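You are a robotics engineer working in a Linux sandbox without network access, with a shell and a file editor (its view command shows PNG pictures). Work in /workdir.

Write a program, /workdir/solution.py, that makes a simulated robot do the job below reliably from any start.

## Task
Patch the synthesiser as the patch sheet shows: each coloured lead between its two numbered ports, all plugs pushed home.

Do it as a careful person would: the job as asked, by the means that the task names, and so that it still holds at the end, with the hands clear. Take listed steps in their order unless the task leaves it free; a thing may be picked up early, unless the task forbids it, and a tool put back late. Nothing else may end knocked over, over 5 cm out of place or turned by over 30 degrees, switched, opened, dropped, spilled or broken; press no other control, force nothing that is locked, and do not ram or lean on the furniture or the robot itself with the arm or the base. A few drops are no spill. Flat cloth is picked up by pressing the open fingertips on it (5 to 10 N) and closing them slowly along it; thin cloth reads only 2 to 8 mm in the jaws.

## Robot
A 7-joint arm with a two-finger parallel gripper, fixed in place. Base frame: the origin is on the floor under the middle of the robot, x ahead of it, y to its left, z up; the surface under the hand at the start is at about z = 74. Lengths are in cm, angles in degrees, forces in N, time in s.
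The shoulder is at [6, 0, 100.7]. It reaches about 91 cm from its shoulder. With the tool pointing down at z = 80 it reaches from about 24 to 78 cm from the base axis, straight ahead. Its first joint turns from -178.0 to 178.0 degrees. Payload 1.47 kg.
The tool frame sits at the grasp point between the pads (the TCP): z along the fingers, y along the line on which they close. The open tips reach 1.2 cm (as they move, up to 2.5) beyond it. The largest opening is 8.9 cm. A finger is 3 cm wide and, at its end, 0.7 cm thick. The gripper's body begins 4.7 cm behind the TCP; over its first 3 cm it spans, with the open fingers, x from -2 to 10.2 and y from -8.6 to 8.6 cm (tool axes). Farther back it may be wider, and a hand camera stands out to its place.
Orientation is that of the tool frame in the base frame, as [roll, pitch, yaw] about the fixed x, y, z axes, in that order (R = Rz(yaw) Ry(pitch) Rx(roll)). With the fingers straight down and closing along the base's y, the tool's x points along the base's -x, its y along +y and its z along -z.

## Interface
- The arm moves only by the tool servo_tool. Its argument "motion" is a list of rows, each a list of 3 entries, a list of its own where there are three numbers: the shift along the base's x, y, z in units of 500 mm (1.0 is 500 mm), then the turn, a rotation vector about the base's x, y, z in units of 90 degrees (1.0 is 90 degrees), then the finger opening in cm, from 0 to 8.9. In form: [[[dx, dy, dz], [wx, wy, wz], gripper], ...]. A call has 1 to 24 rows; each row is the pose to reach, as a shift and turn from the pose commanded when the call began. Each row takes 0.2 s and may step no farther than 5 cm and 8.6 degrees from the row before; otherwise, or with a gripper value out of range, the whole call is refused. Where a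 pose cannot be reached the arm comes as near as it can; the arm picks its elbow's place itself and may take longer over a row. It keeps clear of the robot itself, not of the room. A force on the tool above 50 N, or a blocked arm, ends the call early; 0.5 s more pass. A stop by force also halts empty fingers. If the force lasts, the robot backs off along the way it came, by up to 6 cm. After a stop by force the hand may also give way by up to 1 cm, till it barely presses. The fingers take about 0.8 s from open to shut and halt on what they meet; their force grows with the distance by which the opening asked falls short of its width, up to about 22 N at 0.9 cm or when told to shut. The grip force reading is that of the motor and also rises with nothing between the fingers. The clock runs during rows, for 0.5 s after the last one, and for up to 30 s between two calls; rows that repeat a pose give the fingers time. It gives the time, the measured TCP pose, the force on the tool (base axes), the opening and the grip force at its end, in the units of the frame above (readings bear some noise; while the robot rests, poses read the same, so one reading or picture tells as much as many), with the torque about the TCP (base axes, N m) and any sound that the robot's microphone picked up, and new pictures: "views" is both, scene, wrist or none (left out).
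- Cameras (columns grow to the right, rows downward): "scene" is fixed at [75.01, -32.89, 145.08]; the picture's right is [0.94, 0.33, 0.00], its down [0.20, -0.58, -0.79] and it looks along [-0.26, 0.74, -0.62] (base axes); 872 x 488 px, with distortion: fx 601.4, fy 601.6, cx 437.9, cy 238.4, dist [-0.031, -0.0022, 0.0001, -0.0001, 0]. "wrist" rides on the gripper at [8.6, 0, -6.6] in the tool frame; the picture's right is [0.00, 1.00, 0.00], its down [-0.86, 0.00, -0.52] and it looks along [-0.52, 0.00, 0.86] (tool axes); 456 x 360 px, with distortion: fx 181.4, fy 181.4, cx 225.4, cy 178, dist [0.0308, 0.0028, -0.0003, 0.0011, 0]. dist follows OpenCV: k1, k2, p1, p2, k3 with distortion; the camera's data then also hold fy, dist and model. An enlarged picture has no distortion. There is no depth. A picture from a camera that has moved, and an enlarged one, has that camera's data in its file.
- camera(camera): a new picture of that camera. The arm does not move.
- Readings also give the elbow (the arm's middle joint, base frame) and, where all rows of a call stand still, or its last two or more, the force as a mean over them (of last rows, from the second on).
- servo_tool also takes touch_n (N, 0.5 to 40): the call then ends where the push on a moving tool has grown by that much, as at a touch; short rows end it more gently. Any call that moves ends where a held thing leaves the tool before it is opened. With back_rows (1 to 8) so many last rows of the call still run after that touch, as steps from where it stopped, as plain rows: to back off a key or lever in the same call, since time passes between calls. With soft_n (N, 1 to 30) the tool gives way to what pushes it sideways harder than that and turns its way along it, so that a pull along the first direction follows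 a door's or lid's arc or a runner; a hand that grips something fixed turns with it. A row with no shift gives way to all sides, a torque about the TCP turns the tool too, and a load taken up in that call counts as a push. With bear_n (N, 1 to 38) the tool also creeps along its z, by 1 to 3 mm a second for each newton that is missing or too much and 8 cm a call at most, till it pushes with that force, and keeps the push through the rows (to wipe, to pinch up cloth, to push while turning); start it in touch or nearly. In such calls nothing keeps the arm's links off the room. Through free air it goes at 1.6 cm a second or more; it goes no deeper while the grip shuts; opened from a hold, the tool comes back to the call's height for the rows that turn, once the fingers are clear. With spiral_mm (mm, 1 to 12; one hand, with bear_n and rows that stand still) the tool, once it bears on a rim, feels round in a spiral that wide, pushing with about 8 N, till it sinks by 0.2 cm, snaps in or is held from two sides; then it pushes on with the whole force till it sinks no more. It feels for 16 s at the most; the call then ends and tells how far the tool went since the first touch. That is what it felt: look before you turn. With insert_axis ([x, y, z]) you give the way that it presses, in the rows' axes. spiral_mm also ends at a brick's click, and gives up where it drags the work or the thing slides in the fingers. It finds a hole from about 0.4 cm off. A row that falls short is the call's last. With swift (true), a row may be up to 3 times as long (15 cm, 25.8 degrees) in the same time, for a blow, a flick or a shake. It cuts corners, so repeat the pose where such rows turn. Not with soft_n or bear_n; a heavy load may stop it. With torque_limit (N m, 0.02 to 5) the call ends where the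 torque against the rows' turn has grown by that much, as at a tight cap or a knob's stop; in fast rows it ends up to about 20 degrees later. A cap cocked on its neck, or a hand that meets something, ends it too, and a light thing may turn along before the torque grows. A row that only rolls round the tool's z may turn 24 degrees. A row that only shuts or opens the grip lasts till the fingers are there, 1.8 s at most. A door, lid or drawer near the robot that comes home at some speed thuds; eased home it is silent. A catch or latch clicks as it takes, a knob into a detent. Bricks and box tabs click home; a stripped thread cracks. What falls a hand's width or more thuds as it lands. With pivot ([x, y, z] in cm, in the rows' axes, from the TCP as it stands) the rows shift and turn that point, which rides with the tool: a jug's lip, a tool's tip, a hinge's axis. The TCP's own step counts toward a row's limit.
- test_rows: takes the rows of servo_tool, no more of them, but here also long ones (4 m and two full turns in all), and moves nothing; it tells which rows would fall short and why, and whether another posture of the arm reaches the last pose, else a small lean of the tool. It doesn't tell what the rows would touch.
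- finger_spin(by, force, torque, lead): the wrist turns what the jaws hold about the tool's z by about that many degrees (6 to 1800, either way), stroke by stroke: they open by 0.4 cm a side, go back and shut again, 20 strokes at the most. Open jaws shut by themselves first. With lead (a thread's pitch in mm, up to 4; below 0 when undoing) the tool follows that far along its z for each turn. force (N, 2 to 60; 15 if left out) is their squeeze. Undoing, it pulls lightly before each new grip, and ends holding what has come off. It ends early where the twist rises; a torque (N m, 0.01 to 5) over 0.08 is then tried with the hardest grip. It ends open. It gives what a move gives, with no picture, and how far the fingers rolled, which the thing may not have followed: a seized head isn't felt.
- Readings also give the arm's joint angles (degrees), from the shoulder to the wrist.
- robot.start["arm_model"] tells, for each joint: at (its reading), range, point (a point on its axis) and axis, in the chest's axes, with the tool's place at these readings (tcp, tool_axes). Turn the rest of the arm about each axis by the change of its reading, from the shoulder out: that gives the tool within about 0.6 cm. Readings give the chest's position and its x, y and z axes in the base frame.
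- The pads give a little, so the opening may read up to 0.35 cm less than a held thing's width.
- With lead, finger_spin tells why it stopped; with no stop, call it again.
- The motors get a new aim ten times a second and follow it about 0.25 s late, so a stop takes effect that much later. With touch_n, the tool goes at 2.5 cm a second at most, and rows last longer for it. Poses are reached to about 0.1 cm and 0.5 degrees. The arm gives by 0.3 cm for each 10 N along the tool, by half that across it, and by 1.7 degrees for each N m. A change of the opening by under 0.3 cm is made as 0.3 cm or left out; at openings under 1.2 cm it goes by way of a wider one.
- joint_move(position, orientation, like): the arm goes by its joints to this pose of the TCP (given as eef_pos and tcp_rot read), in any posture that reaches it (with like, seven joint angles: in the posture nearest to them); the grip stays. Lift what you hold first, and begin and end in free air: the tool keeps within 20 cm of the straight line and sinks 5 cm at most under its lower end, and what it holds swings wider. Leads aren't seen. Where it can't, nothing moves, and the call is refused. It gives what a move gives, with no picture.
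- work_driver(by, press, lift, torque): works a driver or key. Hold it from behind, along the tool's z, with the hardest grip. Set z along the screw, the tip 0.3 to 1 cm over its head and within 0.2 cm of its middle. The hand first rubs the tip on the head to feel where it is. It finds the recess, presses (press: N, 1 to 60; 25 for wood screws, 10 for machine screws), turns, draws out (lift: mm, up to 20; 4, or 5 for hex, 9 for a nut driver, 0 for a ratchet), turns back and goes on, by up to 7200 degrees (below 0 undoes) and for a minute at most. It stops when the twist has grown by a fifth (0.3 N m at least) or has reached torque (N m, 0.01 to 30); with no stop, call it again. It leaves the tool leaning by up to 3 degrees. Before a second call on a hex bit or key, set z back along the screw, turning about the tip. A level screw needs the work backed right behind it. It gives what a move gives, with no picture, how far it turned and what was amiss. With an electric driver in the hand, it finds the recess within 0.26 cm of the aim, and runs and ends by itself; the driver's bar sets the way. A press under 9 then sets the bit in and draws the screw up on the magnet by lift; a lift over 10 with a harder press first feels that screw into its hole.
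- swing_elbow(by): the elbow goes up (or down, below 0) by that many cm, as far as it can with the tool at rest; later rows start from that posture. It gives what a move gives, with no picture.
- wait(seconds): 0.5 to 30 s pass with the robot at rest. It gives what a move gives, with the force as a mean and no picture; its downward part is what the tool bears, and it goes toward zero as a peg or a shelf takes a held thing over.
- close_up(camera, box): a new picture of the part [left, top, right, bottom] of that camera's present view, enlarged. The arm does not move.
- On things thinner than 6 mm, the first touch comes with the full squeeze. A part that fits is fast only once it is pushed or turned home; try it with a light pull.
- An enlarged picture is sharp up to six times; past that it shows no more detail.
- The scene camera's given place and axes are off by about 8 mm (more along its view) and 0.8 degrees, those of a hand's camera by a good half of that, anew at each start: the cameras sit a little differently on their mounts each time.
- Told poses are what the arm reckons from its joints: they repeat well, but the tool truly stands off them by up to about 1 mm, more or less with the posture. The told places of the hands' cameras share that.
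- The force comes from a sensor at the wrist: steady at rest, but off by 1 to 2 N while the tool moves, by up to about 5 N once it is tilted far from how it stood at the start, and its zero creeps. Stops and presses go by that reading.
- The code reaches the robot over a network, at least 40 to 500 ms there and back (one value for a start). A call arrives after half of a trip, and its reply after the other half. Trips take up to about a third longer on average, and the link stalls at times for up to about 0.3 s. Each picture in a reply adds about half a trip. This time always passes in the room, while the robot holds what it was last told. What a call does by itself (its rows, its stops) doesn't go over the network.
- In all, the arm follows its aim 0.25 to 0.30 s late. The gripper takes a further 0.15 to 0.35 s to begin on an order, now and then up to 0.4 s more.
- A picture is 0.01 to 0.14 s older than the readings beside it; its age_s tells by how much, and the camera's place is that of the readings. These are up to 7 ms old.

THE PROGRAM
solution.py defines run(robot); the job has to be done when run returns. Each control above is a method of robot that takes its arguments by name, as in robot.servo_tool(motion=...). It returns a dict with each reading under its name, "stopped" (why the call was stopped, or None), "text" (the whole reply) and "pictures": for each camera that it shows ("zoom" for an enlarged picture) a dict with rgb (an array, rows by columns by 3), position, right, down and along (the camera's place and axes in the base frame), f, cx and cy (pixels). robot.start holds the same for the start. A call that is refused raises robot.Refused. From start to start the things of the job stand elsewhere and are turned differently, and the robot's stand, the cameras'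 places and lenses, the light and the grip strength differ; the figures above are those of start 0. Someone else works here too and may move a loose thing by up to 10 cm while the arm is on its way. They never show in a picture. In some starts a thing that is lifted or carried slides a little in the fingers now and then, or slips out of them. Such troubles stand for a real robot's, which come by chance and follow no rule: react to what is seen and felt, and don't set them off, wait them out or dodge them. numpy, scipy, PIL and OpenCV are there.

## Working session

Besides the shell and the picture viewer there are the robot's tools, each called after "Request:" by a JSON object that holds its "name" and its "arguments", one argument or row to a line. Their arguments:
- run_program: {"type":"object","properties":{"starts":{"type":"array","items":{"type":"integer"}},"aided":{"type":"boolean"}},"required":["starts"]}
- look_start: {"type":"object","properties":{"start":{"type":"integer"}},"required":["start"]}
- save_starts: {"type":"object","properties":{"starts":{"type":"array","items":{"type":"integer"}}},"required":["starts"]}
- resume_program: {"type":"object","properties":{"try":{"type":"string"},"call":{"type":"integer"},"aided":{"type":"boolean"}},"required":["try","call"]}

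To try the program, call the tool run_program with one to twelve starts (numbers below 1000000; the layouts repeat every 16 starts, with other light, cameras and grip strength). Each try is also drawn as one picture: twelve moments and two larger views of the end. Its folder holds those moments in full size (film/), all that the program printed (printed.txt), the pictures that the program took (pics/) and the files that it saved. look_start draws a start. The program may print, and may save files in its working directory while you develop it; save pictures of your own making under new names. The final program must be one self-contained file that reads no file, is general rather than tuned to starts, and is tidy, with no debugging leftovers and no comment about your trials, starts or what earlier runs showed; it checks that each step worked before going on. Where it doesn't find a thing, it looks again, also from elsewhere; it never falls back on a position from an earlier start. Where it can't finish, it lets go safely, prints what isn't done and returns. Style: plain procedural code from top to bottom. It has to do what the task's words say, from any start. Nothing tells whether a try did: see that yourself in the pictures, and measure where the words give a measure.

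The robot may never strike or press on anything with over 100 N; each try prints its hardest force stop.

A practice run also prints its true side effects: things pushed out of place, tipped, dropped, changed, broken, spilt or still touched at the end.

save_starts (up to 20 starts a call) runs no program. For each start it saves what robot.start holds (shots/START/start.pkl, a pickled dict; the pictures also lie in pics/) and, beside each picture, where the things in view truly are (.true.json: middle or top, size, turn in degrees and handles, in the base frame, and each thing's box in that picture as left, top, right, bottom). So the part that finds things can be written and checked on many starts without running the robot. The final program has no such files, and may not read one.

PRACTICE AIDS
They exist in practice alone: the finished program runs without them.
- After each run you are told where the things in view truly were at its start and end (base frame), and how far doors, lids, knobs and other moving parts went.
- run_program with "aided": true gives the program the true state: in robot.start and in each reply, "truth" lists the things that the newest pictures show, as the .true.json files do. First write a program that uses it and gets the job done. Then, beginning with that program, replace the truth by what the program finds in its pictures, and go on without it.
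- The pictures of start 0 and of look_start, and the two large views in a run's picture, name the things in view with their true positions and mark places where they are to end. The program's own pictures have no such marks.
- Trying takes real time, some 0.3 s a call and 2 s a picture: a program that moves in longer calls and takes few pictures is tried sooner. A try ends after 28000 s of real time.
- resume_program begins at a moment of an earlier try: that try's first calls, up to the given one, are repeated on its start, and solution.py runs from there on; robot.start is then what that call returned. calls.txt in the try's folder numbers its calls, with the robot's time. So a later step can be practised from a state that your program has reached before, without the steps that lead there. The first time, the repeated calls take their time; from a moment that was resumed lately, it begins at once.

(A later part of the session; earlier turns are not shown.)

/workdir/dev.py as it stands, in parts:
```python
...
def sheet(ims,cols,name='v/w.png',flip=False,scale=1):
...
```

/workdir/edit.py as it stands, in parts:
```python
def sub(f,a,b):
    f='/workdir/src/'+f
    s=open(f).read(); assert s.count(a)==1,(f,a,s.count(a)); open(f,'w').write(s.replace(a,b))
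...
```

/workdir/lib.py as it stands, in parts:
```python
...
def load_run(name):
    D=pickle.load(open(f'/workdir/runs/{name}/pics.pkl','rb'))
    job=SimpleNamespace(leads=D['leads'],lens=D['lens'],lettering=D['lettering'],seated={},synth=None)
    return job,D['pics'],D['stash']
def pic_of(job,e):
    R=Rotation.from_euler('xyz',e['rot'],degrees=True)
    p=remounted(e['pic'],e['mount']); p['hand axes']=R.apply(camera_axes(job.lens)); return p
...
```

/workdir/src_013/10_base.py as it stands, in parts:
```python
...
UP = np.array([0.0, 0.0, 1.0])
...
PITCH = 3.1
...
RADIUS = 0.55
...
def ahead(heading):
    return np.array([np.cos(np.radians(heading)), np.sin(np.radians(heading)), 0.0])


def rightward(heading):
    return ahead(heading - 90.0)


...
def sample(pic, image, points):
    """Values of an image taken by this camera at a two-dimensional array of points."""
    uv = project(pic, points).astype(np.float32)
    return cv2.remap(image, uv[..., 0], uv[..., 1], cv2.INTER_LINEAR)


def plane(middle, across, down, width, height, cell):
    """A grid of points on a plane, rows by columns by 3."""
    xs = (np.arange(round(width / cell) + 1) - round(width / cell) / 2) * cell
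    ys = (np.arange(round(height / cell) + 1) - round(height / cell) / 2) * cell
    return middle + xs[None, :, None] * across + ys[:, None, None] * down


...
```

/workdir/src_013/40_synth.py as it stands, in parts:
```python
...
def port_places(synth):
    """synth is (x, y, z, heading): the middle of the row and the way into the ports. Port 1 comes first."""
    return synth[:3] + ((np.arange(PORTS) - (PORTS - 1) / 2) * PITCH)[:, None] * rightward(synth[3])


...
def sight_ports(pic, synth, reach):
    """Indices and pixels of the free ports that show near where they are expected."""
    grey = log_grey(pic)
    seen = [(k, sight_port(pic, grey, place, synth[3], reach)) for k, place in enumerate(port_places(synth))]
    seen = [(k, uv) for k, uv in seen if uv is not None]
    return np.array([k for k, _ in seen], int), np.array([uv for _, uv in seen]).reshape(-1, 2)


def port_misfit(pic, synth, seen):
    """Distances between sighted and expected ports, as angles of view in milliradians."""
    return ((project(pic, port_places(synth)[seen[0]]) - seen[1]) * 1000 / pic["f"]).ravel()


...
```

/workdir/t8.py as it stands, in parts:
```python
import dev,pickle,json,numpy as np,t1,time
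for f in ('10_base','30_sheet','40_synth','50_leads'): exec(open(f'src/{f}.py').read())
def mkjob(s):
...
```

```bash
cd /workdir && for r in runs/013_* runs/010_*; do echo -n "$r: "; grep -E " track " $r/out.txt | awk '{print $NF}' | sort -n | head -3 | tr '\n' ' '; echo; done; cat pushes.sh; cat src/50_leads.py
```

```text
runs/013_start18: 0.92 0.94 0.94 
runs/013_start20: 0.91 0.92 0.92 
runs/013_start21: 0.94 0.95 0.95 
runs/013_start22: 0.93 0.93 0.93 
runs/013_start23: 0.94 0.96 0.96 
runs/013_start25: 0.93 0.94 0.94 
runs/013_start27: 0.94 0.94 0.95 
runs/013_start28: 0.93 0.93 0.93 
runs/013_start29: 0.94 0.94 0.94 
runs/013_start30: 0.98 0.98 0.98 
runs/013_start33: 0.90 0.91 0.92 
runs/013_start47: 0.92 0.92 0.93 
runs/010_start0: 0.95 0.95 0.95 
runs/010_start10: 0.92 0.94 0.94 
runs/010_start3: 0.94 0.95 0.95 
runs/010_start8: 0.93 0.94 0.94 
#!/bin/bash
grep -E "^ *[0-9.]+ +(push|spiral|==)|snap" /workdir/runs/$1/out.txt | sed -E 's/ +\. #.*snap.*/ SNAP/' | awk '/ push /{gsub(/[\[,]/,"",$4); printf "%s/%.0f ",$3,-$4; next} /SNAP/{printf "SNAP ";next} /spiral/{printf "SP ";next} {print $3,$4,$5}'
# ---------------------------------------------------------------- seeing leads and plugs

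def chroma(tints):
    """How the shares of red, green and blue in a tint differ from grey."""
    rgb = np.insert(np.exp(np.float32(tints)), 1, 1.0, axis=-1)
    return rgb / rgb.sum(-1, keepdims=True) - 1 / 3


def likeness(colours, first, last):
    """Grows steeply as colours near the range from one colour to another."""
    along = np.clip((colours - first) @ (last - first) / ((last - first) @ (last - first)), 0, 1)
    return (((colours - first - along[..., None] * (last - first)) ** 2).sum(-1) + 1e-4) ** -2.0


def with_shares(job, pic, distance):
    """The picture, with how much each pixel looks like each lead. The leads are about that far away."""
    rgb = cv2.GaussianBlur(pic["rgb"].astype(np.float32), (0, 0), 0.7)
    colours = chroma(tint(rgb) - job.leads[0].paper)
    pale = [np.linalg.norm(lead.tint) < 0.2 for lead in job.leads]
    ranges = [chroma(PALE_TINTS) if is_pale else chroma(lead.tint) * [[0.7], [1.5]]
              for lead, is_pale in zip(job.leads, pale)] + [chroma(BOARD_TINTS), chroma(TABLE_TINTS)]
    shares = np.stack([likeness(colours, *ends) for ends in ranges], -1)
    shares /= shares.sum(2, keepdims=True)
    size = min(int(1.6 * pic["f"] / distance), 100) * 2 + 1
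    grey = np.log(rgb.mean(2) + 4)
    ground = cv2.medianBlur(np.uint8(grey * 40), size)
    on_board = cv2.medianBlur(np.uint8(shares[..., -2] > 0.5), size) > 0
    level = np.where(on_board, ground / 40 - 0.1, cv2.dilate(ground, np.ones((size, size), np.uint8)) / 40 + 0.15)
    for k in np.flatnonzero(pale):
        shares[..., k] *= np.clip(0.5 + (grey - level) / 0.15, 0, 1)
    thin = max(int(0.19 * pic["f"] / distance), 1) // 2 * 2 + 1
    shares = cv2.morphologyEx(np.float32(shares[..., :-2]), cv2.MORPH_OPEN,
                              cv2.getStructuringElement(cv2.MORPH_ELLIPSE, (thin, thin)))
    v, u = np.indices(grey.shape)
    sight = rays(pic, np.stack([u, v], -1)).reshape(*grey.shape, 3) @ camera_axes(pic).T
    x, y = sight[..., 0] / sight[..., 2], sight[..., 1] / sight[..., 2]
    shares[(y > 0.7) | ((y > 0.14) & (np.abs(x) > 0.29))] = np.nan
    return dict(pic, shares=shares)


def shares_at(views, points):
    """Each view's shares at a two-dimensional array of points; NaN where the view doesn't show one."""
    found = np.array([np.stack([sample(view, view["shares"][..., k], points)
                                for k in range(view["shares"].shape[2])], -1) for view in views])
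    found[~np.array([in_view(view, points) for view in views])] = np.nan
    return found


def plug_axis(plug):
    """plug is (x, y, z, heading, pitch): the middle of the barrel's front end and the way it points."""
    return np.cos(np.radians(plug[4])) * ahead(plug[3]) + np.sin(np.radians(plug[4])) * UP


def outside_plug(pic, pixels, plug, parts):
    """How many pixels these lie outside the outline of cones along the plug: (behind, radius) at either end."""
    axis, right = plug_axis(plug), rightward(plug[3])
    angle = np.arange(16)[:, None] * np.pi / 8
    ring = np.cos(angle) * right + np.sin(angle) * np.cross(right, axis)
    distances = []
    for part in parts:
        rims = project(pic, np.concatenate([plug[:3] - behind * axis + radius * ring for behind, radius in part]))
        hull = rims[cv2.convexHull(np.float32(rims), returnPoints=False)[:, 0]]
        normals = unit((np.roll(hull, -1, 0) - hull) @ [[0, -1], [1, 0]] + 1e-9)
        distances.append((pixels @ normals.T - (hull * normals).sum(1)).max(1))
    return np.min(distances, axis=0)


def fit_plug(views, k, plug):
    """The pose whose outline fits lead k's colour in all views, and how well it fits (0 to 1)."""
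    trust = 3.0 if len(views) == 1 else 0.2
    for blur in (0.2, 0.06):
        samples = []
        for view in views:
            scale = view["f"] / ((plug[:3] - view["position"]) @ view["along"])
            step = max(int(scale * 0.07), 1)
            pixels = np.stack(np.indices(view["shares"].shape[:2])[::-1, ::step, ::step], -1).reshape(-1, 2)
            pixels = pixels[np.abs(pixels - project(view, plug[:3])).max(1) < 6 * scale]
            pixels = pixels[outside_plug(view, pixels, plug, PLUG_PARTS) < (0.3 + 2 * blur) * scale]
            pixels = pixels[outside_plug(view, pixels, plug, UNSURE_PARTS) > 0]
            shares = view["shares"][pixels[:, 1], pixels[:, 0]]
            weight = np.nan_to_num(1 - shares.sum(1) + shares[:, k]).clip(0, 1)
            if weight.sum() * (step / scale) ** 2 > 3.0:
                samples.append((view, scale, pixels, np.nan_to_num(shares[:, k]), weight * step / scale))
        if not samples:
            return plug, 0.0

        def misfit(pose):
            parts = [weight * (np.clip(0.5 - outside_plug(view, pixels, pose, PLUG_PARTS)
                                       / max(3 * blur * scale, 2.0), 0, 1) - own)
                     for view, scale, pixels, own, weight in samples]
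            return np.concatenate(parts + [[(pose[2] - BOARD - RADIUS) * trust, pose[4] * trust / 30]])

        plug = least_squares(misfit, plug, x_scale=[1, 1, 1, 20, 20], max_nfev=25).x
    quality = []
    for view, scale, pixels, own, weight in samples:
        outside = outside_plug(view, pixels, plug, PLUG_PARTS) / scale
        inner, outer = weight * (outside < -0.08), weight * (outside > 0.1)
        quality.append(own @ inner / (inner.sum() + 1e-6) - own @ outer / (outer.sum() + 1e-6))
    return plug, float(np.mean(quality))


def is_loose(job, views, plug):
    """Whether what was sighted lies before the panel and is not one of the plugs already in it."""
    middle = plug[:3] - BARREL / 2 * plug_axis(plug)
    sights = unit(middle - np.array([view["position"] for view in views]))
    for seated in port_places(job.synth)[list(job.seated)] - BARREL / 2 * ahead(job.synth[3]):
        if np.linalg.norm(np.cross(sights, seated - middle), axis=1).max() < 1.2:
            return False
    return (job.synth[:3] - middle) @ ahead(job.synth[3]) > 0.3


def find_plugs(job, views, k, middle, width, depth):
    """The loose plugs of lead k in an oblong patch of the table, the clearest first."""
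    heading = job.synth[3]
    offsets = plane(np.zeros(3), rightward(heading), -ahead(heading), 7.2, 7.2, 0.2)
    headings = heading + np.arange(0.0, 360.0, 12.0)
    templates = []
    for h in headings:
        behind, aside = 1.25 - offsets @ ahead(h), np.abs(offsets @ rightward(h))
        zones = [(1.0, 0.2, 2.3, 0.0, 0.42), (0.3, 2.7, 4.6, 0.0, 0.18), (-0.4, 0.0, 3.0, 1.0, 1.5),
                 (-0.4, -2.0, -1.0, 0.0, 0.6), (-0.3, 3.4, 4.6, 0.55, 1.0)]
        masks = [(behind >= a) & (behind <= b) & (aside >= c) & (aside <= d) for _, a, b, c, d in zones]
        templates.append(np.float32(sum(zone[0] * mask / mask.sum() for zone, mask in zip(zones, masks))))
    grid = plane(at_height(middle, BOARD + RADIUS), rightward(heading), -ahead(heading), width, depth, 0.2)
    rises = [0.0] if len(views) == 1 else [-0.4, 0.0, 0.6, 1.3, 2.0, 2.7]
    scores = []
    for rise in rises:
        shares = shares_at(views, grid + rise * UP)
        own = np.nansum(0.7 * shares[..., k] + 0.3 * shares.sum(3), 0) / np.isfinite(shares[..., k]).sum(0).clip(1)
        scores.append([cv2.filter2D(np.float32(own), -1, template) - 0.03 * abs(rise) for template in templates])
    scores, plugs = np.array(scores), []
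    for _ in range(6):
        r, h, j, i = np.unravel_index(scores.argmax(), scores.shape)
        if scores[r, h, j, i] < 0.6:
            break
        guess = np.r_[grid[j, i] + rises[r] * UP + 1.25 * ahead(headings[h]), headings[h], 0.0]
        LOG.append([scores[r, h, j, i], 0])  #DEV
        scores[:, :, np.linalg.norm(grid - grid[j, i], axis=2) < 1.8] = 0
        if not is_loose(job, views, guess):
            continue
        plug, quality = fit_plug(views, k, guess)
        if quality > 0.4:
            reverse = np.r_[plug[:3] - BARREL * plug_axis(plug), plug[3] + 180.0, -plug[4]]
            plug, quality = max((plug, quality), fit_plug(views, k, reverse), key=lambda fit: fit[1])
        LOG[-1][1] = quality  #DEV
        if (quality > 0.65 and is_loose(job, views, plug)
                and all(np.linalg.norm(grasp_point(plug) - grasp_point(other)) > 1.0 for other in plugs)):
            plugs.append(plug)
    return plugs


def grasp_point(plug):
    return plug[:3] - GRASP_BEHIND * plug_axis(plug)


def chart_leads(views, middle, size):
    """Points (x, y, z, lead) of the leads that all views show over a square of the table, one for each spot."""
    grid = plane(at_height(middle, 0.0), rightward(90.0), -ahead(90.0), size, size, CHART_CELL)
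    heights = np.arange(BOARD + CABLE, BOARD + 5.3, 0.2)
    filled = np.array([shares_at(views, grid + z * UP).min(0) > 0.4 for z in heights])
    j, i, k = np.nonzero(filled.any(0))
    return np.c_[grid[j, i, :2], heights @ filled[:, j, i, k] / filled[:, j, i, k].sum(0), k]


def round_about(chart, k, point, heading):
    """The charted points ahead of, right of and above a point on lead k, leaving out the lead there."""
    local = (chart[:, :3] - point) @ np.transpose([ahead(heading), rightward(heading), UP])
    return local[(chart[:, 3] != k) | (np.abs(local[:, 1]) > 0.85) | (np.abs(local[:, 0]) > 2.6)]


def under_fingers(points, opening):
    """The area of these points that lies in the room of the fingers and between them."""
    room = np.array([FINGER_WIDTH / 2 + 0.25, opening / 2 + FINGER_THICKNESS + 0.2])
    return np.all(np.abs(points[..., :2]) < room, axis=-1).sum(-1) * CHART_CELL ** 2


def way_in(hanging, heading):
    """The shift from a grasp to the nearest place where the shut fingers come down beside what hangs over it."""
    shifts = plane(-0.75 * ahead(0.0), ahead(0.0), ahead(90.0), 6.5, 6.0, 0.25).reshape(-1, 3)
    costs = 6 * under_fingers(hanging - shifts[:, None], SHUT) + np.linalg.norm(shifts, axis=1)
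    along, aside, _ = shifts[np.argmin(costs + shifts[:, 0].clip(0))]
    return along * ahead(heading) + aside * rightward(heading)


def trace_cable(views, k, plug):
    """Points half a centimetre apart along the cable behind a plug, as far as it can be followed."""
    paths = (plug[:3] - (BARREL + RELIEF) * plug_axis(plug))[None, None]
    angles, evidence = np.array([[plug[3] + 180.0, -plug[4]]]), np.ones((1, 1))
    costs = np.zeros(1)
    bends = np.array([[turn, rise] for turn in (-24, -12, -5, 0, 5, 12, 24) for rise in (-10, 0, 10)], float)
    probes = 0.12 * np.vstack([np.zeros(3), np.eye(3), -np.eye(3)])
    for _ in range(32):
        parent = np.repeat(np.arange(len(paths)), len(bends))
        bend = np.tile(bends, (len(paths), 1))
        angles = (angles[parent] + bend) * [1.0, 0.85]
        turn, rise = np.radians(angles.T)
        tips = paths[parent, -1] + 0.5 * np.c_[np.cos(turn) * np.cos(rise), np.sin(turn) * np.cos(rise), np.sin(rise)]
        tips[:, 2] = np.maximum(tips[:, 2], TABLE + CABLE)
        shares = shares_at(views, tips[:, None] + probes)
        seen = np.nan_to_num(0.6 * shares[..., k] + 0.4 * shares.sum(3), nan=0.4).mean((0, 2))
        costs = costs[parent] - seen + (bend ** 2).sum(1) / 4000
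        order = np.argsort(costs)
        best = order[np.sort(np.unique(np.round(tips[order] / 0.12), axis=0, return_index=True)[1])[:60]]
        paths = np.concatenate([paths[parent[best]], tips[best, None]], axis=1)
        evidence = np.c_[evidence[parent[best]], seen[best]]
        angles, costs = angles[best], costs[best]
    lost = np.flatnonzero(np.convolve(evidence[0], np.ones(5) / 5, "valid") < 0.35)
    length = lost[0] if len(lost) else len(paths[0])
    return paths[0, :length], evidence[0, :length]


def rim_contrast(pic, middles, axis):
    """For each of these places, how clearly the upper side of a barrel's rim shows there, on both sides of the pin."""
    right = unit(np.cross(axis, UP))
    angle = np.radians(np.r_[-55:-22:4, 23:56:4])[:, None]
    rims = middles[:, None] + (RADIUS - 0.02) * (np.sin(angle) * right + np.cos(angle) * np.cross(right, axis))
    logs = np.log(cv2.GaussianBlur(pic["rgb"].astype(np.float32), (0, 0), 0.8) + 8)
    steps = sample(pic, logs, rims + 0.06 * axis) - sample(pic, logs, rims - 0.06 * axis)
    return np.linalg.norm(steps.reshape(len(middles), 2, -1, 3).mean(2), axis=2).min(1)
```

```bash
cd /workdir && cat edit.py && python3 - <<'E'
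from edit import *
sub('40_synth','''def port_misfit(pic, synth, seen):''','''def number_ports(pics, synth):
    """The row shifted by whole ports to where the most of them show; None if another shift does as well."""
    shifted = [synth + np.r_[k * PITCH * rightward(synth[3]), 0.0] for k in range(-2, 3)]
    counts = [sum(len(sight_ports(pic, place, 0.4)[0]) for pic in pics) for place in shifted]
    return shifted[np.argmax(counts)] if counts.count(max(counts)) == 1 else None


def port_misfit(pic, synth, seen):''')
E
git status 2>/dev/null | head -1; grep -n "number_ports" src/*.py; for s in 20 21 23 25 27; do echo "== $s"; grep -E -B1 " seat | == press" runs/013_start$s/out.txt | grep -E "seat|press|pic" | awk '/ pic /{p=$3;next} / seat /{printf "p%s:%s/%s/%s ",p,$3,$4,$5;next} {printf "PRESS "}'; echo; done
```

```text
def sub(f,a,b):
    f='/workdir/src/'+f
    s=open(f).read(); assert s.count(a)==1,(f,a,s.count(a)); open(f,'w').write(s.replace(a,b))
def between(f,a,b,new):
    """replace from a up to (not including) b; b None = end of file"""
    f='/workdir/src/'+f
    s=open(f).read(); assert s.count(a)==1,(f,a,s.count(a)); i=s.index(a); j=len(s) if b is None else s.index(b,i+1)
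    open(f,'w').write(s[:i]+new+s[j:])
== 20
p16:5/1.00/0.04 p23:2/1.00/0.01 p30:9/1.00/0.00 p37:7/1.00/0.00 p44:10/0.96/0.01 p51:11/0.96/0.05 p58:12/1.00/0.08 p65:6/1.00/0.11 PRESS p67:6/1.00/0.07 p74:4/1.00/0.01 p81:8/1.00/0.00 p83:2/1.00/0.05 p84:4/1.00/0.01 p85:5/1.00/0.02 p86:6/1.00/0.13 PRESS p88:6/1.00/0.05 p89:7/1.00/0.00 p90:8/1.00/0.01 p91:9/1.00/0.00 p92:10/0.96/0.00 p93:11/0.96/0.02 p94:12/1.00/0.06 
== 21
p18:2/1.00/0.01 p25:5/1.00/0.02 p32:10/0.97/0.00 p61:11/0.97/0.04 p68:9/1.00/0.00 p75:7/1.00/0.00 p82:12/1.00/0.12 PRESS p84:12/1.00/0.03 p105:6/1.00/0.01 p112:8/1.00/0.00 p119:4/0.99/0.00 p121:2/1.00/0.03 p122:4/0.99/0.00 p123:5/1.00/0.05 p124:6/1.00/0.18 PRESS p126:6/1.00/0.06 p127:7/1.00/0.00 p128:8/0.99/0.00 p129:9/1.00/0.00 p130:10/0.97/0.00 p131:11/0.97/0.01 p132:12/1.00/0.03 
== 23
p18:5/1.00/0.01 p25:2/1.00/0.01 p32:9/1.00/0.01 p39:7/1.00/0.00 p46:10/0.97/0.00 p64:11/0.97/0.01 p71:12/0.00/0.81 p78:8/1.00/0.00 p85:4/1.00/0.00 p92:12/1.00/0.21 PRESS p94:12/1.00/0.01 p101:6/1.00/0.00 p103:2/1.00/0.01 p104:4/1.00/0.00 p105:5/1.00/0.00 p106:6/1.00/0.01 p107:7/1.00/0.00 p108:8/1.00/0.00 p109:9/1.00/0.00 p110:10/0.97/0.00 p111:11/0.97/0.00 p112:12/1.00/0.03 
== 25
p18:2/1.00/0.01 p25:5/1.00/0.00 p32:11/0.98/0.00 p39:10/0.00/0.61 p46:10/0.98/0.02 p53:9/1.00/0.00 p60:7/1.00/0.00 p67:12/1.00/0.27 PRESS p69:12/1.00/0.03 p91:6/1.00/0.11 PRESS p93:6/1.00/0.00 p100:8/1.00/0.00 p107:4/1.00/0.00 p109:2/1.00/0.02 p110:4/1.00/0.00 p111:5/1.00/0.00 p112:6/1.00/0.03 p113:7/1.00/0.00 p114:8/1.00/0.00 p115:9/1.00/0.00 p116:10/0.98/0.00 p117:11/0.98/0.00 p118:12/1.00/0.03 
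== 27
p18:5/1.00/0.01 p25:2/1.00/0.01 p32:9/1.00/0.00 p44:7/1.00/0.00 p51:10/0.98/0.01 p63:11/0.97/0.00 p70:12/1.00/0.01 p88:6/1.00/0.17 PRESS p90:6/1.00/0.06 p97:8/1.00/0.00 p104:4/1.00/0.31 PRESS p106:4/1.00/0.00 p108:2/1.00/0.03 p109:4/1.00/0.00 p110:5/1.00/0.03 p111:6/1.00/0.11 PRESS p113:6/1.00/0.04 p114:7/1.00/0.00 p115:8/1.00/0.00 p116:9/1.00/0.00 p117:10/0.98/0.01 p118:11/0.98/0.00 p119:12/1.00/0.04 Traceback (most recent call last):
  File "<stdin>", line 2, in <module>
  File "/workdir/edit.py", line 3, in sub
    s=open(f).read(); assert s.count(a)==1,(f,a,s.count(a)); open(f,'w').write(s.replace(a,b))
      ~~~~^^^
FileNotFoundError: [Errno 2] No such file or directory: '/workdir/src/40_synth'
```

```bash
cd /workdir && cat depth.py && cat > t28.py <<'E'
from lib import *
ims=[]
for run,ids in (('013_start20',(65,67,86,88)),('013_start21',(82,84,124,126)),('013_start23',(71,92,94)),('013_start25',(39,67,69,91,93)),('013_start27',(88,90,104,106))):
    job,P,S=load_run(run)
    for i in ids:
        p=pic_of(job,P[i]); im=p['rgb'][::-1,::-1].copy()
        im=np.uint8(np.clip(im*(200/np.percentile(im,98)),0,255))
        cv2.putText(im,f'{run[-2:]} p{i}',(5,25),0,0.8,(0,255,0),2); ims.append(im)
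dev.sheet(ims,5,scale=0.62)
E
python3 t28.py
```

```text
"""true depth of seated plugs against the row's median line: depth.py run..."""
from lib import *
for name in sys.argv[1:]:
    job,P,S=load_run(name)
    e=[e for e in P if e['truth'] and e['by']=='overview'][-1]
    T=[t for t in e['truth'] if 'plug' in t['name'] and t['centre'][2]>77]
    Sy=e['synth']; C=np.array([t['centre'] for t in T])-Sy[:3]
    r,d=C@rightward(Sy[3]),C@ahead(Sy[3])
    o=np.argsort(r); r,d=r[o],d[o]
    c=least_squares(lambda v:v[0]+v[1]*r-d,[-1,0],loss='cauchy',f_scale=0.02).x
    print(name,'%.2f'%c[0],' '.join('%d:%.2f'%(round(a/3.1+6.5),c[0]+c[1]*a-b) for a,b in zip(r,d)))
```

View /workdir/v/w.png

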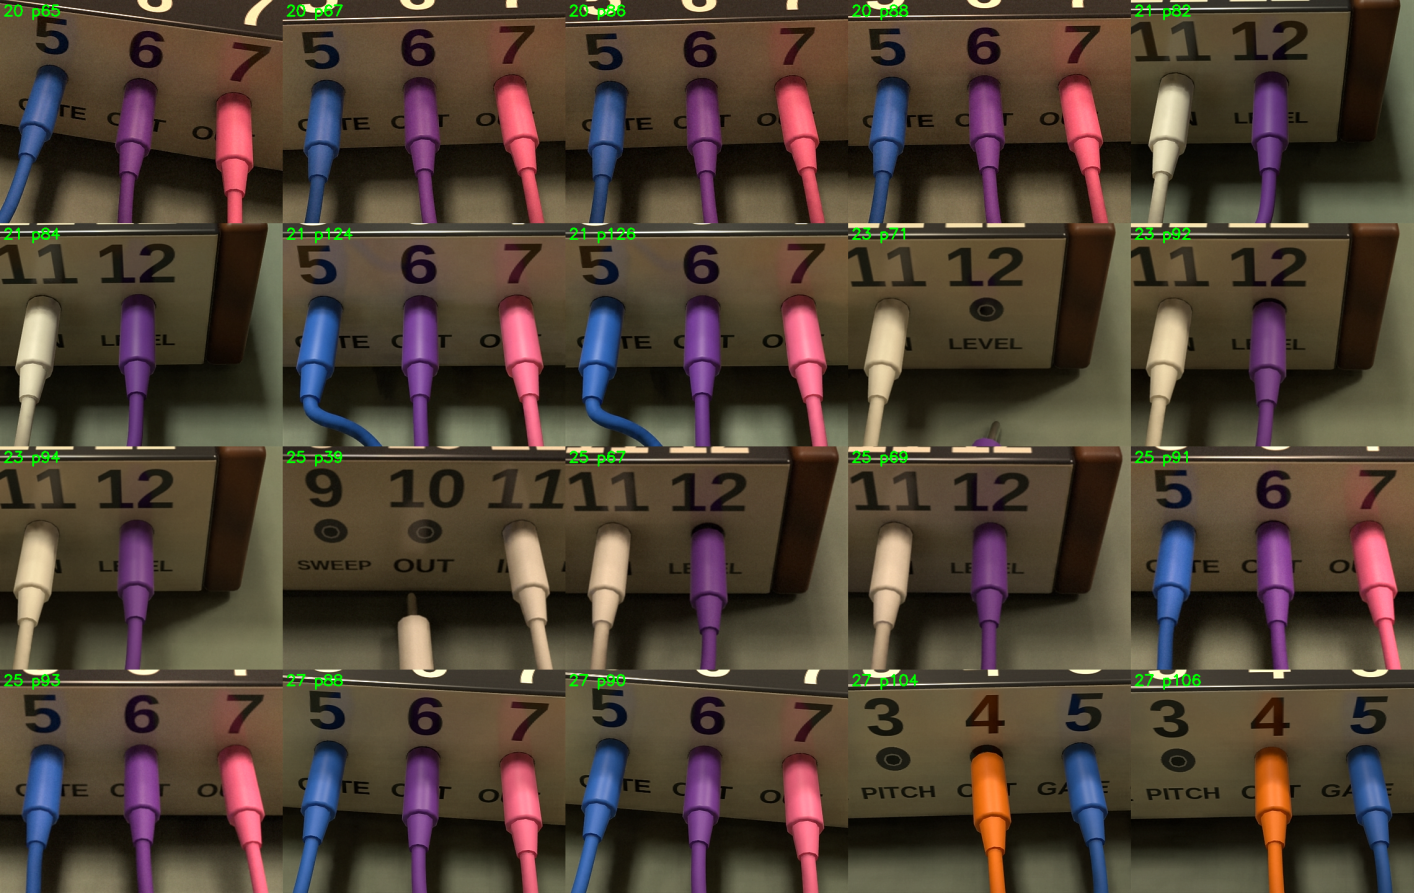

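```bash
cd /workdir && for s in 23 25 27; do echo "== $s"; ./pushes.sh 013_start$s | cut -c1-330; done
```

```text
== 23
-0.90/4 -0.76/4 -0.62/4 -0.55/6 -0.52/7 -0.45/9 -0.42/11 -0.37/12 -0.34/13 -0.17/11 SNAP -0.03/12 0.09/13 0.08/15 0.08/17 0.10/22 blue 5 None
-0.86/4 -0.66/3 -0.60/4 -0.49/6 -0.43/7 -0.38/9 -0.25/9 -0.16/9 SNAP -0.06/9 0.06/9 0.06/12 0.06/15 0.06/17 0.07/21 blue 2 None
SP -0.53/6 -0.53/3 -0.53/8 -0.51/9 -0.46/11 -0.46/11 -0.42/13 -0.40/14 -0.17/13 SNAP -0.07/12 -0.04/13 -0.01/15 0.13/16 0.22/17 0.31/15 0.50/16 pink 9 None
-0.89/3 -0.75/5 -0.71/6 -0.63/8 -0.57/9 -0.57/10 -0.41/11 -0.31/11 SNAP -0.17/11 -0.14/13 -0.15/16 -0.14/17 -0.13/19 pink 7 None
-0.91/0 -0.91/3 -0.86/7 -0.74/6 -0.66/5 -0.56/6 -0.53/8 -0.45/9 -0.45/11 -0.40/13 -0.37/14 -0.34/16 -0.18/15 -0.10/15 SNAP 0.03/15 0.09/16 0.24/14 0.40/13 0.52/14 white 10 None
white 11 no
white 11 drawn
-0.98/0 -0.98/3 -0.98/4 -0.97/6 -0.68/3 -0.62/4 -0.58/7 -0.56/8 -0.52/10 -0.48/12 -0.44/13 -0.43/14 -0.23/13 SNAP -0.06/12 0.01/12 0.08/14 0.09/15 0.25/14 0.45/13 white 11 None
-0.74/0 -0.57/0 -0.51/0 -0.32/0 -0.19/0 -0.06/0 0.05/0 0.22/0 0.30/1 0.30/3 0.30/7 0.30/10 0.30/11 0.30/14 0.43/12 0.42/14 0.65/12 purple 12 None
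-0.93/3 -0.72/3 -0.61/4 -0.60/5 -0.48/7 -0.42/8 -0.39/9 -0.24/10 -0.19/11 SNAP -0.11/11 -0.09/13 0.03/13 0.03/16 0.03/17 0.05/19 orange 8 None
-0.88/3 -0.74/4 -0.67/4 -0.61/6 -0.53/8 -0.49/10 -0.46/11 -0.42/14 -0.38/16 -0.35/17 -0.26/16 SNAP -0.07/14 -0.06/17 0.02/19 0.32/15 0.33/19 0.82/9 orange 4 None
SP -0.32/8 -0.30/3 -0.30/6 -0.31/9 -0.30/12 -0.30/13 -0.28/14 -0.10/12 -0.06/13 0.11/11 0.32/11 0.34/13 0.46/14 SNAP purple 12 None
press 12 0.21
-0.54/-0 -0.54/3 -0.53/5 -0.53/6 -0.53/11 -0.52/13 -0.51/15 -0.33/12 -0.27/14 -0.24/14 -0.09/14 0.14/12 0.31/12 0.31/13 0.47/12 SNAP SP -0.31/8 -0.31/3 -0.30/8 -0.30/6 -0.21/9 -0.16/10 -0.16/13 -0.16/15 -0.16/16 -0.15/18 -0.16/20 purple 6 None
== 25
-0.83/3 -0.66/3 -0.51/5 -0.50/6 -0.47/7 -0.39/9 -0.34/10 -0.21/9 -0.12/9 SNAP -0.01/9 0.07/11 0.06/14 0.07/17 0.09/19 blue 2 None
-0.92/4 -0.86/5 -0.67/5 -0.56/5 -0.54/7 -0.48/8 -0.43/10 -0.43/11 -0.36/13 -0.36/14 -0.21/13 -0.13/14 SNAP 0.04/14 0.11/16 0.11/18 0.12/20 blue 5 None
-0.79/-3 -0.79/1 -0.78/3 -0.63/3 -0.63/3 -0.59/5 -0.51/6 -0.49/7 -0.44/9 -0.31/9 -0.20/9 SNAP -0.11/9 -0.00/9 -0.01/11 -0.00/14 0.00/16 0.01/19 white 11 None
-0.90/0 white 10 None
-0.90/1 -0.90/3 -0.85/5 -0.82/5 -0.60/3 -0.56/5 -0.54/6 -0.45/7 -0.42/9 -0.35/11 -0.32/11 -0.30/14 -0.21/14 -0.16/13 SNAP -0.05/14 0.05/16 0.09/17 0.10/19 white 10 None
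SP -0.54/6 -0.54/3 -0.55/6 -0.52/8 -0.53/9 -0.46/10 -0.39/11 -0.28/12 SNAP -0.12/12 -0.12/12 -0.02/12 -0.01/16 -0.01/17 0.08/17 0.24/15 0.24/17 0.40/16 pink 9 None
SP -0.17/7 -0.17/3 -0.20/7 -0.20/8 -0.20/8 SNAP -0.05/9 0.02/9 0.02/11 0.02/14 0.02/17 0.05/18 pink 7 None
-0.98/5 -0.95/6 -0.74/5 -0.66/5 -0.59/7 -0.57/9 -0.54/10 -0.51/11 -0.51/12 -0.35/13 -0.20/13 -0.20/13 -0.08/14 0.12/12 0.26/12 0.46/12 purple 12 None
press 12 0.27
-0.62/-0 -0.62/3 -0.61/4 -0.61/6 -0.61/8 -0.64/9 -0.63/11 -0.63/14 -0.63/14 -0.40/12 -0.24/13 SNAP -0.18/14 -0.18/14 0.11/13 0.26/13 purple 6 no
purple 6 no
purple 6 drawn
-0.92/5 -0.80/6 -0.69/5 -0.62/4 -0.53/6 -0.49/8 -0.48/8 -0.41/11 -0.38/12 -0.32/14 -0.30/16 -0.29/17 -0.27/18 -0.21/20 -0.20/21 SNAP -0.01/19 0.07/20 0.13/22 0.17/23 0.27/23 0.58/20 purple 6 None
press 6 0.11
-0.45/-0 -0.46/2 -0.46/4 -0.45/6 -0.44/9 -0.45/10 -0.44/12 -0.44/14 -0.44/15 -0.44/17 -0.44/20 -0.43/22 -0.43/23 -0.43/25 0.31/16 0.31/18 0.31/19 0.32/22 0.33/25 0.61/20 -0.85/4 -0.68/3 -0.61/4 -0.58/6 -0.52/7 -0.48/9 -0.42/10 -0.39/11 -0.26/12 SNAP -0.10/10 -0.03/10 -0.03/13 -0.02/14 0.01/17 0.01/17 0.02/19 orange 8 None
-0.96/4 -0.75/4 -0.64/4 -0.57/6 -0.56/7 -0.47/9 -0.40/11 -0.39/11 -0.34/13 SNAP -0.03/10 -0.00/12 0.00/15 0.01/18 0.01/19 orange 4 None
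== 27
-0.88/5 -0.66/4 -0.58/4 -0.56/7 -0.48/9 -0.48/9 -0.42/11 -0.39/14 -0.38/14 -0.13/13 SNAP -0.02/13 0.04/14 0.04/18 0.07/20 blue 5 None
-0.99/-0 -0.99/4 -0.99/5 -0.79/4 -0.68/4 -0.62/7 -0.62/8 -0.52/10 -0.49/11 -0.44/11 -0.37/12 -0.22/12 SNAP -0.10/12 -0.05/14 -0.05/17 -0.04/20 blue 2 None
SP -0.40/6 -0.41/4 -0.40/7 -0.34/9 -0.31/9 -0.16/9 SNAP -0.07/9 0.01/10 0.01/12 0.04/16 0.04/15 0.04/18 pink 9 None
pink 7 no
SP -0.56/6 -0.57/4 -0.56/6 -0.55/10 -0.53/10 -0.49/12 -0.39/13 -0.29/13 SNAP -0.19/12 -0.06/12 -0.06/17 -0.06/18 pink 7 None
-0.90/0 -0.90/4 -0.74/5 -0.67/4 -0.60/5 -0.57/6 -0.55/8 -0.46/10 -0.45/12 -0.38/13 -0.36/14 -0.15/13 SNAP 0.00/13 0.06/13 0.06/17 0.05/18 0.07/21 white 10 None
white 11 no
SP -0.65/6 -0.65/4 -0.65/6 -0.61/9 -0.56/11 -0.53/11 -0.52/11 -0.28/10 SNAP -0.14/10 -0.10/12 -0.10/15 -0.10/18 -0.09/19 white 11 None
-0.90/4 -0.71/3 -0.58/3 -0.51/5 -0.46/7 -0.40/9 -0.38/10 -0.36/10 -0.17/9 SNAP -0.07/9 0.05/9 0.08/12 0.08/16 0.09/17 0.09/19 purple 12 None
purple 6 no
purple 6 drawn
-0.83/3 -0.73/3 -0.57/4 -0.46/6 -0.45/7 -0.41/8 -0.31/9 -0.22/9 SNAP -0.07/8 0.04/10 0.05/12 0.05/14 0.04/15 0.05/17 0.04/20 purple 6 None
press 6 0.17
-0.45/-0 -0.45/4 -0.45/6 -0.45/7 -0.44/9 -0.45/12 -0.45/13 -0.45/16 -0.45/17 -0.44/20 -0.44/23 -0.29/23 -0.29/23 -0.02/21 -0.02/23 0.27/20 0.28/23 0.49/21 -0.78/4 -0.68/4 -0.62/5 -0.60/6 -0.51/8 -0.51/9 -0.39/10 -0.36/11 -0.20/11 SNAP -0.03/11 -0.03/12 -0.03/13 -0.02/17 -0.01/20 orange 8 None
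-0.82/-5 -0.82/-3 -0.82/1 -0.79/3 -0.77/4 -0.73/7 -0.68/8 -0.67/9 -0.67/12 -0.62/12 -0.62/16 -0.58/16 -0.57/18 -0.40/17 -0.23/16 -0.23/19 -0.02/16 -0.01/18 0.54/10 orange 4 None
press 4 0.31
-0.62/-0 -0.62/3 -0.63/5 -0.62/8 -0.62/10 -0.62/11 -0.48/10 SNAP -0.33/10 -0.24/10 -0.21/13 -0.22/16 -0.21/18 -0.07/20 press 6 0.11
-0.49/-0 -0.49/3 -0.48/5 -0.48/7 -0.48/11 -0.47/14 -0.47/16 -0.48/18 -0.47/20 -0.48/21 -0.47/24 -0.16/21 -0.16/23 -0.01/20 0.24/21 0.23/22 0.44/21 0.45/22 
```

```bash
cd /workdir && cat > t29.py <<'E'
from lib import *
import os,re
rows=[]
for run in sorted(os.listdir('runs')):
    if not run.startswith(('010','011','012','013')): continue
    job,P,S=load_run(run)
    txt=open(f'runs/{run}/out.txt').read()
    for m in re.finditer(r'pic (\d+) inspect_port\n *[\d.]+ seat (\d+) ([\d.]+) ([\d.]+)',txt):
        i,port,col,cr=int(m[1]),int(m[2]),float(m[3]),float(m[4])
        if col<0.3: continue
        e=P[i]; p=pic_of(job,e); syn=e['synth']; place=port_places(syn)[port-1]; heading=syn[3]
        gap=np.nan
        ov=[q for q in P[:i] if q['by']=='overview'][-1]
        if ov['truth']:
            T=[t for t in ov['truth'] if 'plug' in t['name'] and t['centre'][2]>77]
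            C=np.array([t['centre'] for t in T]).reshape(-1,3)-syn[:3]
            r,d=C@rightward(syn[3]),C@ahead(syn[3])
            if len(r)>=4:
                c=least_squares(lambda v:v[0]+v[1]*r-d,[-1,0],loss='cauchy',f_scale=0.02).x
                j=np.argmin(abs(r-(port-6.5)*3.1)); gap=c[0]+c[1]*r[j]-d[j]
        rgb=cv2.GaussianBlur(p['rgb'].astype(np.float32),(0,0),0.7)
        top,right=place+RADIUS*UP,rightward(heading)
        strip=sample(p,rgb,plane(top-0.35*ahead(heading),right,-ahead(heading),0.4,1.1,0.02)).mean(1)
        panel=np.median(sample(p,rgb,plane(top,right,-UP,1.5,0.3,0.05))[:,np.r_[:5,-5:0]],axis=(0,1))
        rows.append(dict(run=run,i=i,port=port,cr=cr,gap=gap,strip=strip,panel=panel))
pickle.dump(rows,open('cres.pkl','wb'))
for r in rows:
    if r['cr']>=0.07 or r['gap']>0.08:
        l=(r['strip']/(r['panel']+1)).max(1)
        print(r['run'],r['i'],r['port'],r['cr'],'gap %.2f'%r['gap'],'min %.2f'%l.min(),' '.join('%d'%(10*v) for v in l[::2]))
print(len(rows))
E
python3 t29.py; grep -n -B14 -A8 "push -0.90 " runs/013_start25/out.txt | sed -n 1,24p | cut -c1-200
```

```text
011_start17 22 5 0.53 gap nan min 0.19 9 9 6 3 2 1 1 1 2 2 3 4 3 3 3 3 6 13 18 20 21 22 23 24 24 25 25 25
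011_start17 24 5 0.52 gap nan min 0.20 8 4 2 2 2 1 1 1 2 4 5 3 2 3 4 9 17 20 21 22 23 24 24 25 25 26 26 26
011_start17 26 5 0.52 gap nan min 0.19 8 4 2 1 1 1 1 1 2 4 5 3 2 3 3 9 17 20 21 22 23 24 25 25 25 26 26 27
011_start17 28 5 0.52 gap nan min 0.20 9 5 2 2 2 1 2 1 2 3 5 3 2 3 3 7 15 19 21 22 23 24 24 25 25 25 26 26
011_start17 36 5 0.59 gap nan min 0.19 9 9 6 3 2 1 1 1 1 2 3 5 3 2 3 3 3 3 8 16 19 20 21 22 23 24 24 24
011_start17 43 5 0.59 gap nan min 0.21 9 9 8 4 2 2 2 2 2 2 2 4 4 2 2 3 3 3 5 12 18 20 21 22 23 24 24 25
011_start17 44 9 0.44 gap nan min 0.20 9 9 6 3 2 2 2 2 2 2 2 4 3 3 7 13 17 19 19 20 21 22 23 23 24 24 24 25
011_start17 46 5 0.59 gap nan min 0.20 9 9 6 2 2 2 2 2 1 2 3 5 3 2 3 3 3 3 9 17 20 21 22 23 24 24 25 25
011_start17 47 9 0.45 gap nan min 0.20 9 9 5 3 2 2 2 2 2 2 3 5 3 3 7 14 18 19 20 21 22 23 23 24 24 24 25 25
011_start17 49 5 0.58 gap nan min 0.20 9 9 7 3 2 2 2 2 2 1 3 5 4 2 3 3 3 3 6 14 19 20 21 23 24 24 24 25
011_start17 50 9 0.44 gap nan min 0.20 10 8 4 2 2 2 2 2 1 2 4 4 3 5 12 17 19 19 20 22 22 23 24 24 24 25 25 26
011_start17 52 5 0.59 gap nan min 0.20 9 9 7 3 2 2 2 2 2 2 2 5 4 2 3 3 3 3 5 14 19 20 22 23 24 24 24 25
011_start17 53 9 0.44 gap nan min 0.20 9 8 4 2 2 2 2 2 2 2 4 4 2 4 10 17 19 20 20 21 22 23 23 24 24 25 25 25
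011_start17 55 5 0.59 gap nan min 0.19 9 9 7 3 2 2 2 2 1 1 2 5 3 2 3 3 3 3 6 14 19 20 21 22 23 24 24 25
011_start17 56 9 0.44 gap nan min 0.19 9 8 4 2 2 2 2 1 1 2 4 4 3 4 10 16 18 19 20 21 22 22 23 24 24 24 25 25
011_start31 18 2 0.46 gap nan min 0.17 9 8 5 2 1 1 1 1 1 1 1 2 3 5 5 7 12 18 22 24 25 26 27 28 29 30 30 31
011_start31 20 2 0.46 gap nan min 0.16 8 5 3 2 1 1 1 1 1 1 1 3 4 5 6 9 16 21 23 25 26 27 28 29 29 30 30 31
011_start31 22 2 0.5 gap nan min 0.15 8 6 3 2 1 1 1 1 1 1 1 2 4 4 4 6 12 18 22 24 25 27 28 29 30 31 31 32
011_start31 24 2 0.49 gap nan min 0.16 9 9 6 3 2 1 2 2 1 1 1 1 2 4 5 4 6 10 17 21 23 25 26 28 29 29 30 31
011_start31 29 2 0.53 gap nan min 0.18 9 9 6 3 2 2 2 1 1 1 1 1 2 4 4 3 4 9 15 20 22 24 25 26 27 28 29 29
011_start31 36 2 0.58 gap nan min 0.19 9 10 9 6 3 2 2 2 1 1 1 1 1 2 4 4 3 2 4 7 12 18 22 23 25 26 27 28
011_start31 44 2 0.57 gap nan min 0.19 8 5 3 2 1 2 2 1 1 1 2 3 4 4 3 3 5 9 16 21 24 26 27 28 29 30 30 31
011_start31 45 11 0.35 gap nan min 0.17 10 10 9 5 2 1 1 1 1 1 2 4 5 9 14 16 17 20 22 24 25 27 28 29 30 31 32 33
011_start31 47 2 0.58 gap nan min 0.18 9 9 7 3 2 2 2 2 1 1 1 1 2 4 4 3 2 3 6 11 17 22 23 25 26 27 28 29
011_start31 48 11 0.36 gap nan min 0.15 10 10 10 9 6 2 1 1 1 1 1 1 3 4 7 13 16 17 19 22 24 25 27 28 29 31 32 33
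011_start31 50 2 0.57 gap nan min 0.18 9 7 4 2 2 2 2 1 1 1 1 2 4 5 3 3 3 6 11 18 22 24 25 26 28 29 29 30
011_start31 51 11 0.36 gap nan min 0.17 10 9 5 2 1 1 1 1 1 2 3 4 7 13 16 18 20 23 24 25 27 29 31 32 33 33 34 35
011_start31 53 2 0.58 gap nan min 0.18 7 4 2 1 1 1 1 1 1 1 2 4 5 4 3 3 6 11 17 22 25 26 27 28 29 30 31 31
011_start31 54 11 0.37 gap nan min 0.15 10 10 10 7 3 2 1 1 1 1 1 2 4 5 12 16 17 19 22 24 26 27 28 30 32 33 33 34
011_start31 55 2 0.57 gap nan min 0.18 10 9 6 3 2 1 1 1 1 1 1 1 3 4 5 3 2 4 7 13 19 23 24 25 27 28 29 30
011_start31 57 11 0.35 gap nan min 0.16 10 10 8 4 2 1 1 1 1 1 2 4 5 9 15 16 18 21 24 25 26 28 29 31 32 33 34 35
012_start17 18 5 0.53 gap nan min 0.22 9 9 6 3 2 2 2 2 2 2 3 4 3 3 3 3 4 11 18 20 22 23 24 24 25 25 26 26
012_start17 38 9 0.4 gap nan min 0.19 10 9 9 5 2 2 2 2 1 1 2 3 4 4 9 15 17 18 19 20 21 22 23 23 24 24 24 24
012_start31 18 2 0.48 gap nan min 0.18 9 8 5 2 1 1 1 1 1 1 1 1 3 4 5 7 12 18 22 24 25 27 28 29 30 30 31 31
012_start31 38 11 0.4 gap nan min 0.17 10 10 10 8 4 2 1 1 1 1 1 2 4 4 5 12 16 17 19 22 24 25 26 28 29 30 31 32
013_start18 81 6 0.1 gap 0.02 min 0.54 8 8 8 5 5 5 5 5 5 5 5 6 7 9 11 14 15 16 18 21 22 24 25 26 26 27 27 27
013_start20 58 12 0.08 gap 0.05 min 0.37 10 9 9 8 8 6 3 5 6 6 6 6 6 6 7 8 9 11 13 16 18 19 20 21 22 24 25 25
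013_start20 65 6 0.11 gap 0.04 min 0.46 9 9 8 8 6 4 4 5 5 6 6 6 6 6 7 8 9 11 13 15 16 17 19 20 21 22 22 23
013_start20 67 6 0.07 gap 0.01 min 0.53 9 9 8 8 9 7 5 5 5 5 5 6 6 7 8 9 11 13 15 16 17 19 21 22 22 23 23 24
013_start20 86 6 0.13 gap -0.00 min 0.37 9 8 8 7 4 4 5 5 5 6 6 6 7 8 10 12 14 16 17 19 20 20 21 22 23 24 24 24
013_start21 82 12 0.12 gap 0.00 min 0.49 9 7 5 5 5 5 5 5 5 5 6 6 7 8 11 13 16 18 20 22 23 25 26 28 29 29 30 30
013_start21 124 6 0.18 gap -0.01 min 0.49 9 9 9 8 5 4 5 5 5 5 5 5 5 5 6 7 8 10 12 14 16 18 19 20 22 23 24 25
013_start22 90 12 0.07 gap 0.01 min 0.51 9 8 8 8 8 6 5 5 5 6 6 6 6 6 7 8 10 12 14 15 16 17 18 19 20 20 21 21
013_start22 95 6 0.07 gap 0.00 min 0.44 9 9 9 9 6 4 5 6 6 6 6 6 6 7 8 10 12 14 16 18 19 20 21 22 23 24 24 24
013_start22 101 12 0.08 gap 0.01 min 0.52 9 8 8 8 8 7 5 5 5 5 6 6 6 6 6 7 9 11 13 14 16 17 18 19 20 21 21 21
013_start23 92 12 0.21 gap 0.18 min 0.10 9 8 8 7 5 2 1 1 2 5 6 7 7 8 9 11 13 14 15 16 17 18 18 19 20 21 21 22
013_start25 67 12 0.27 gap 0.29 min 0.10 9 9 8 8 7 4 2 1 0 1 1 2 6 9 11 12 13 15 17 19 21 22 24 25 26 27 28 28
013_start25 91 6 0.11 gap 0.07 min 0.30 9 9 8 6 3 3 5 6 6 6 7 7 8 10 11 13 14 16 17 19 20 22 23 24 25 26 27 27
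013_start27 88 6 0.17 gap 0.04 min 0.34 9 9 9 8 7 4 3 4 5 5 5 5 6 6 7 9 10 12 14 16 17 18 19 20 21 21 22 22
013_start27 104 4 0.31 gap 0.34 min 0.18 10 9 8 5 2 2 1 1 1 1 2 5 12 17 18 19 20 21 22 23 23 23 24 24 24 24 24 24
013_start27 111 6 0.11 gap 0.03 min 0.33 9 9 8 6 3 3 5 5 6 6 6 7 9 11 12 14 15 17 18 19 20 21 22 22 23 23 23 23
013_start28 88 6 0.1 gap 0.02 min 0.32 9 8 6 3 3 5 6 6 6 6 6 6 6 7 8 10 11 13 15 17 18 19 20 21 22 23 23 24
013_start28 113 12 0.07 gap -0.00 min 0.47 9 8 5 4 5 6 6 6 6 6 6 7 8 9 11 12 14 16 17 18 19 20 21 22 22 23 24 24
013_start33 53 11 0.0 gap 0.10 min 0.75 10 10 10 9 8 7 8 8 8 8 8 8 9 9 9 11 13 15 18 19 21 22 24 26 26 27 28 29
013_start33 78 6 0.09 gap 0.03 min 0.23 9 8 5 2 3 6 7 6 7 6 6 6 7 8 10 12 14 16 18 19 20 21 22 24 25 25 26 26
295
282- 304.1    pic 36 held_view
283- 304.1 nose [-1.88, 0.0, 2.48] -0.14 0.47 0.00
284- 307.1    . #208 [62.75, 24.67, 82.33] [-179.9, 3.0, -103.0] [0.5, -0.1, -0.3] 0.99 j [25 36 -3 91 5 51 123]
285- 307.1 haul True 0.22
286- 309.8    . #209 [67.29, 26.18, 82.48] [-180.0, 5.5, -119.6] [0.5, -0.3, -0.4] 0.99 j [26 44 -6 78 9 54 137]
287- 309.8 haul True 0.42
288- 311.6    . #210 [67.19, 26.12, 79.81] [179.9, 5.5, -119.6] [0.9, 0.3, 0.3] 0.99 j [26 46 -5 79 10 51 136]
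289- 311.6 haul True 0.70
290- 312.6    . #211 [67.19, 26.12, 79.83] [179.9, 5.5, -119.6] [0.7, 0.1, 0.0] 0.99 j [26 46 -5 79 10 51 136]
291- 312.6    pic 37 held_view
292- 312.6 nose [-1.88, 0.0, 2.48] -0.12 1.22 0.00
293- 312.6 refit [0.02, -0.01, 0.03]
294- 313.9    . #213 [67.35, 26.51, 79.94] [180.0, 4.8, -120.1] [0.2, -0.1, -0.3] 0.99 j [27 47 -6 77 9 52 138]
295- 316.0    . #214 [67.86, 27.41, 79.92] [-180.0, 4.8, -120.0] [0.1, -0.4, -0.2] 0.00 j [27 49 -6 74 9 54 138] stopped in row 9: the held thing left the tool; the commanded pose is now the measured 
296: 316.0 push -0.90 [-0.39, -0.12, 0.11]
297- 317.5    . #215 [67.87, 27.39, 79.92] [-180.0, 4.8, -120.0] [0.2, -0.3, -0.3] 1.87 j [27 49 -6 74 9 54 138]
298- 318.7    . #216 [67.48, 26.85, 83.43] [-180.0, 5.4, -119.6] [0.2, 0.5, -0.4] 1.87 j [27 44 -6 76 9 56 137]
299- 319.5    . #217 [67.41, 26.76, 86.31] [-180.0, 5.2, -119.7] [0.8, -0.3, -0.4] 1.87 j [27 42 -6 75 9 59 138]
300- 319.5 == white 10 None
301- 321.8    . #219 [53.08, 23.22, 97.76] [-179.9, 10.1, -119.9] [0.3, -0.2, -0.4] 8.89 j [31 4 -7 113 8 55 140]
302- 321.8    pic 38 overview
303- 321.8 track [-0.02, 0.0, -0.02] 0.96
304- 324.3    . #222 [67.81, 27.34, 86.51] [-180.0, 13.1, -119.6] [0.2, -0.4, 0.2] 8.89 j [26 39 -5 82 15 50 133]
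--
```

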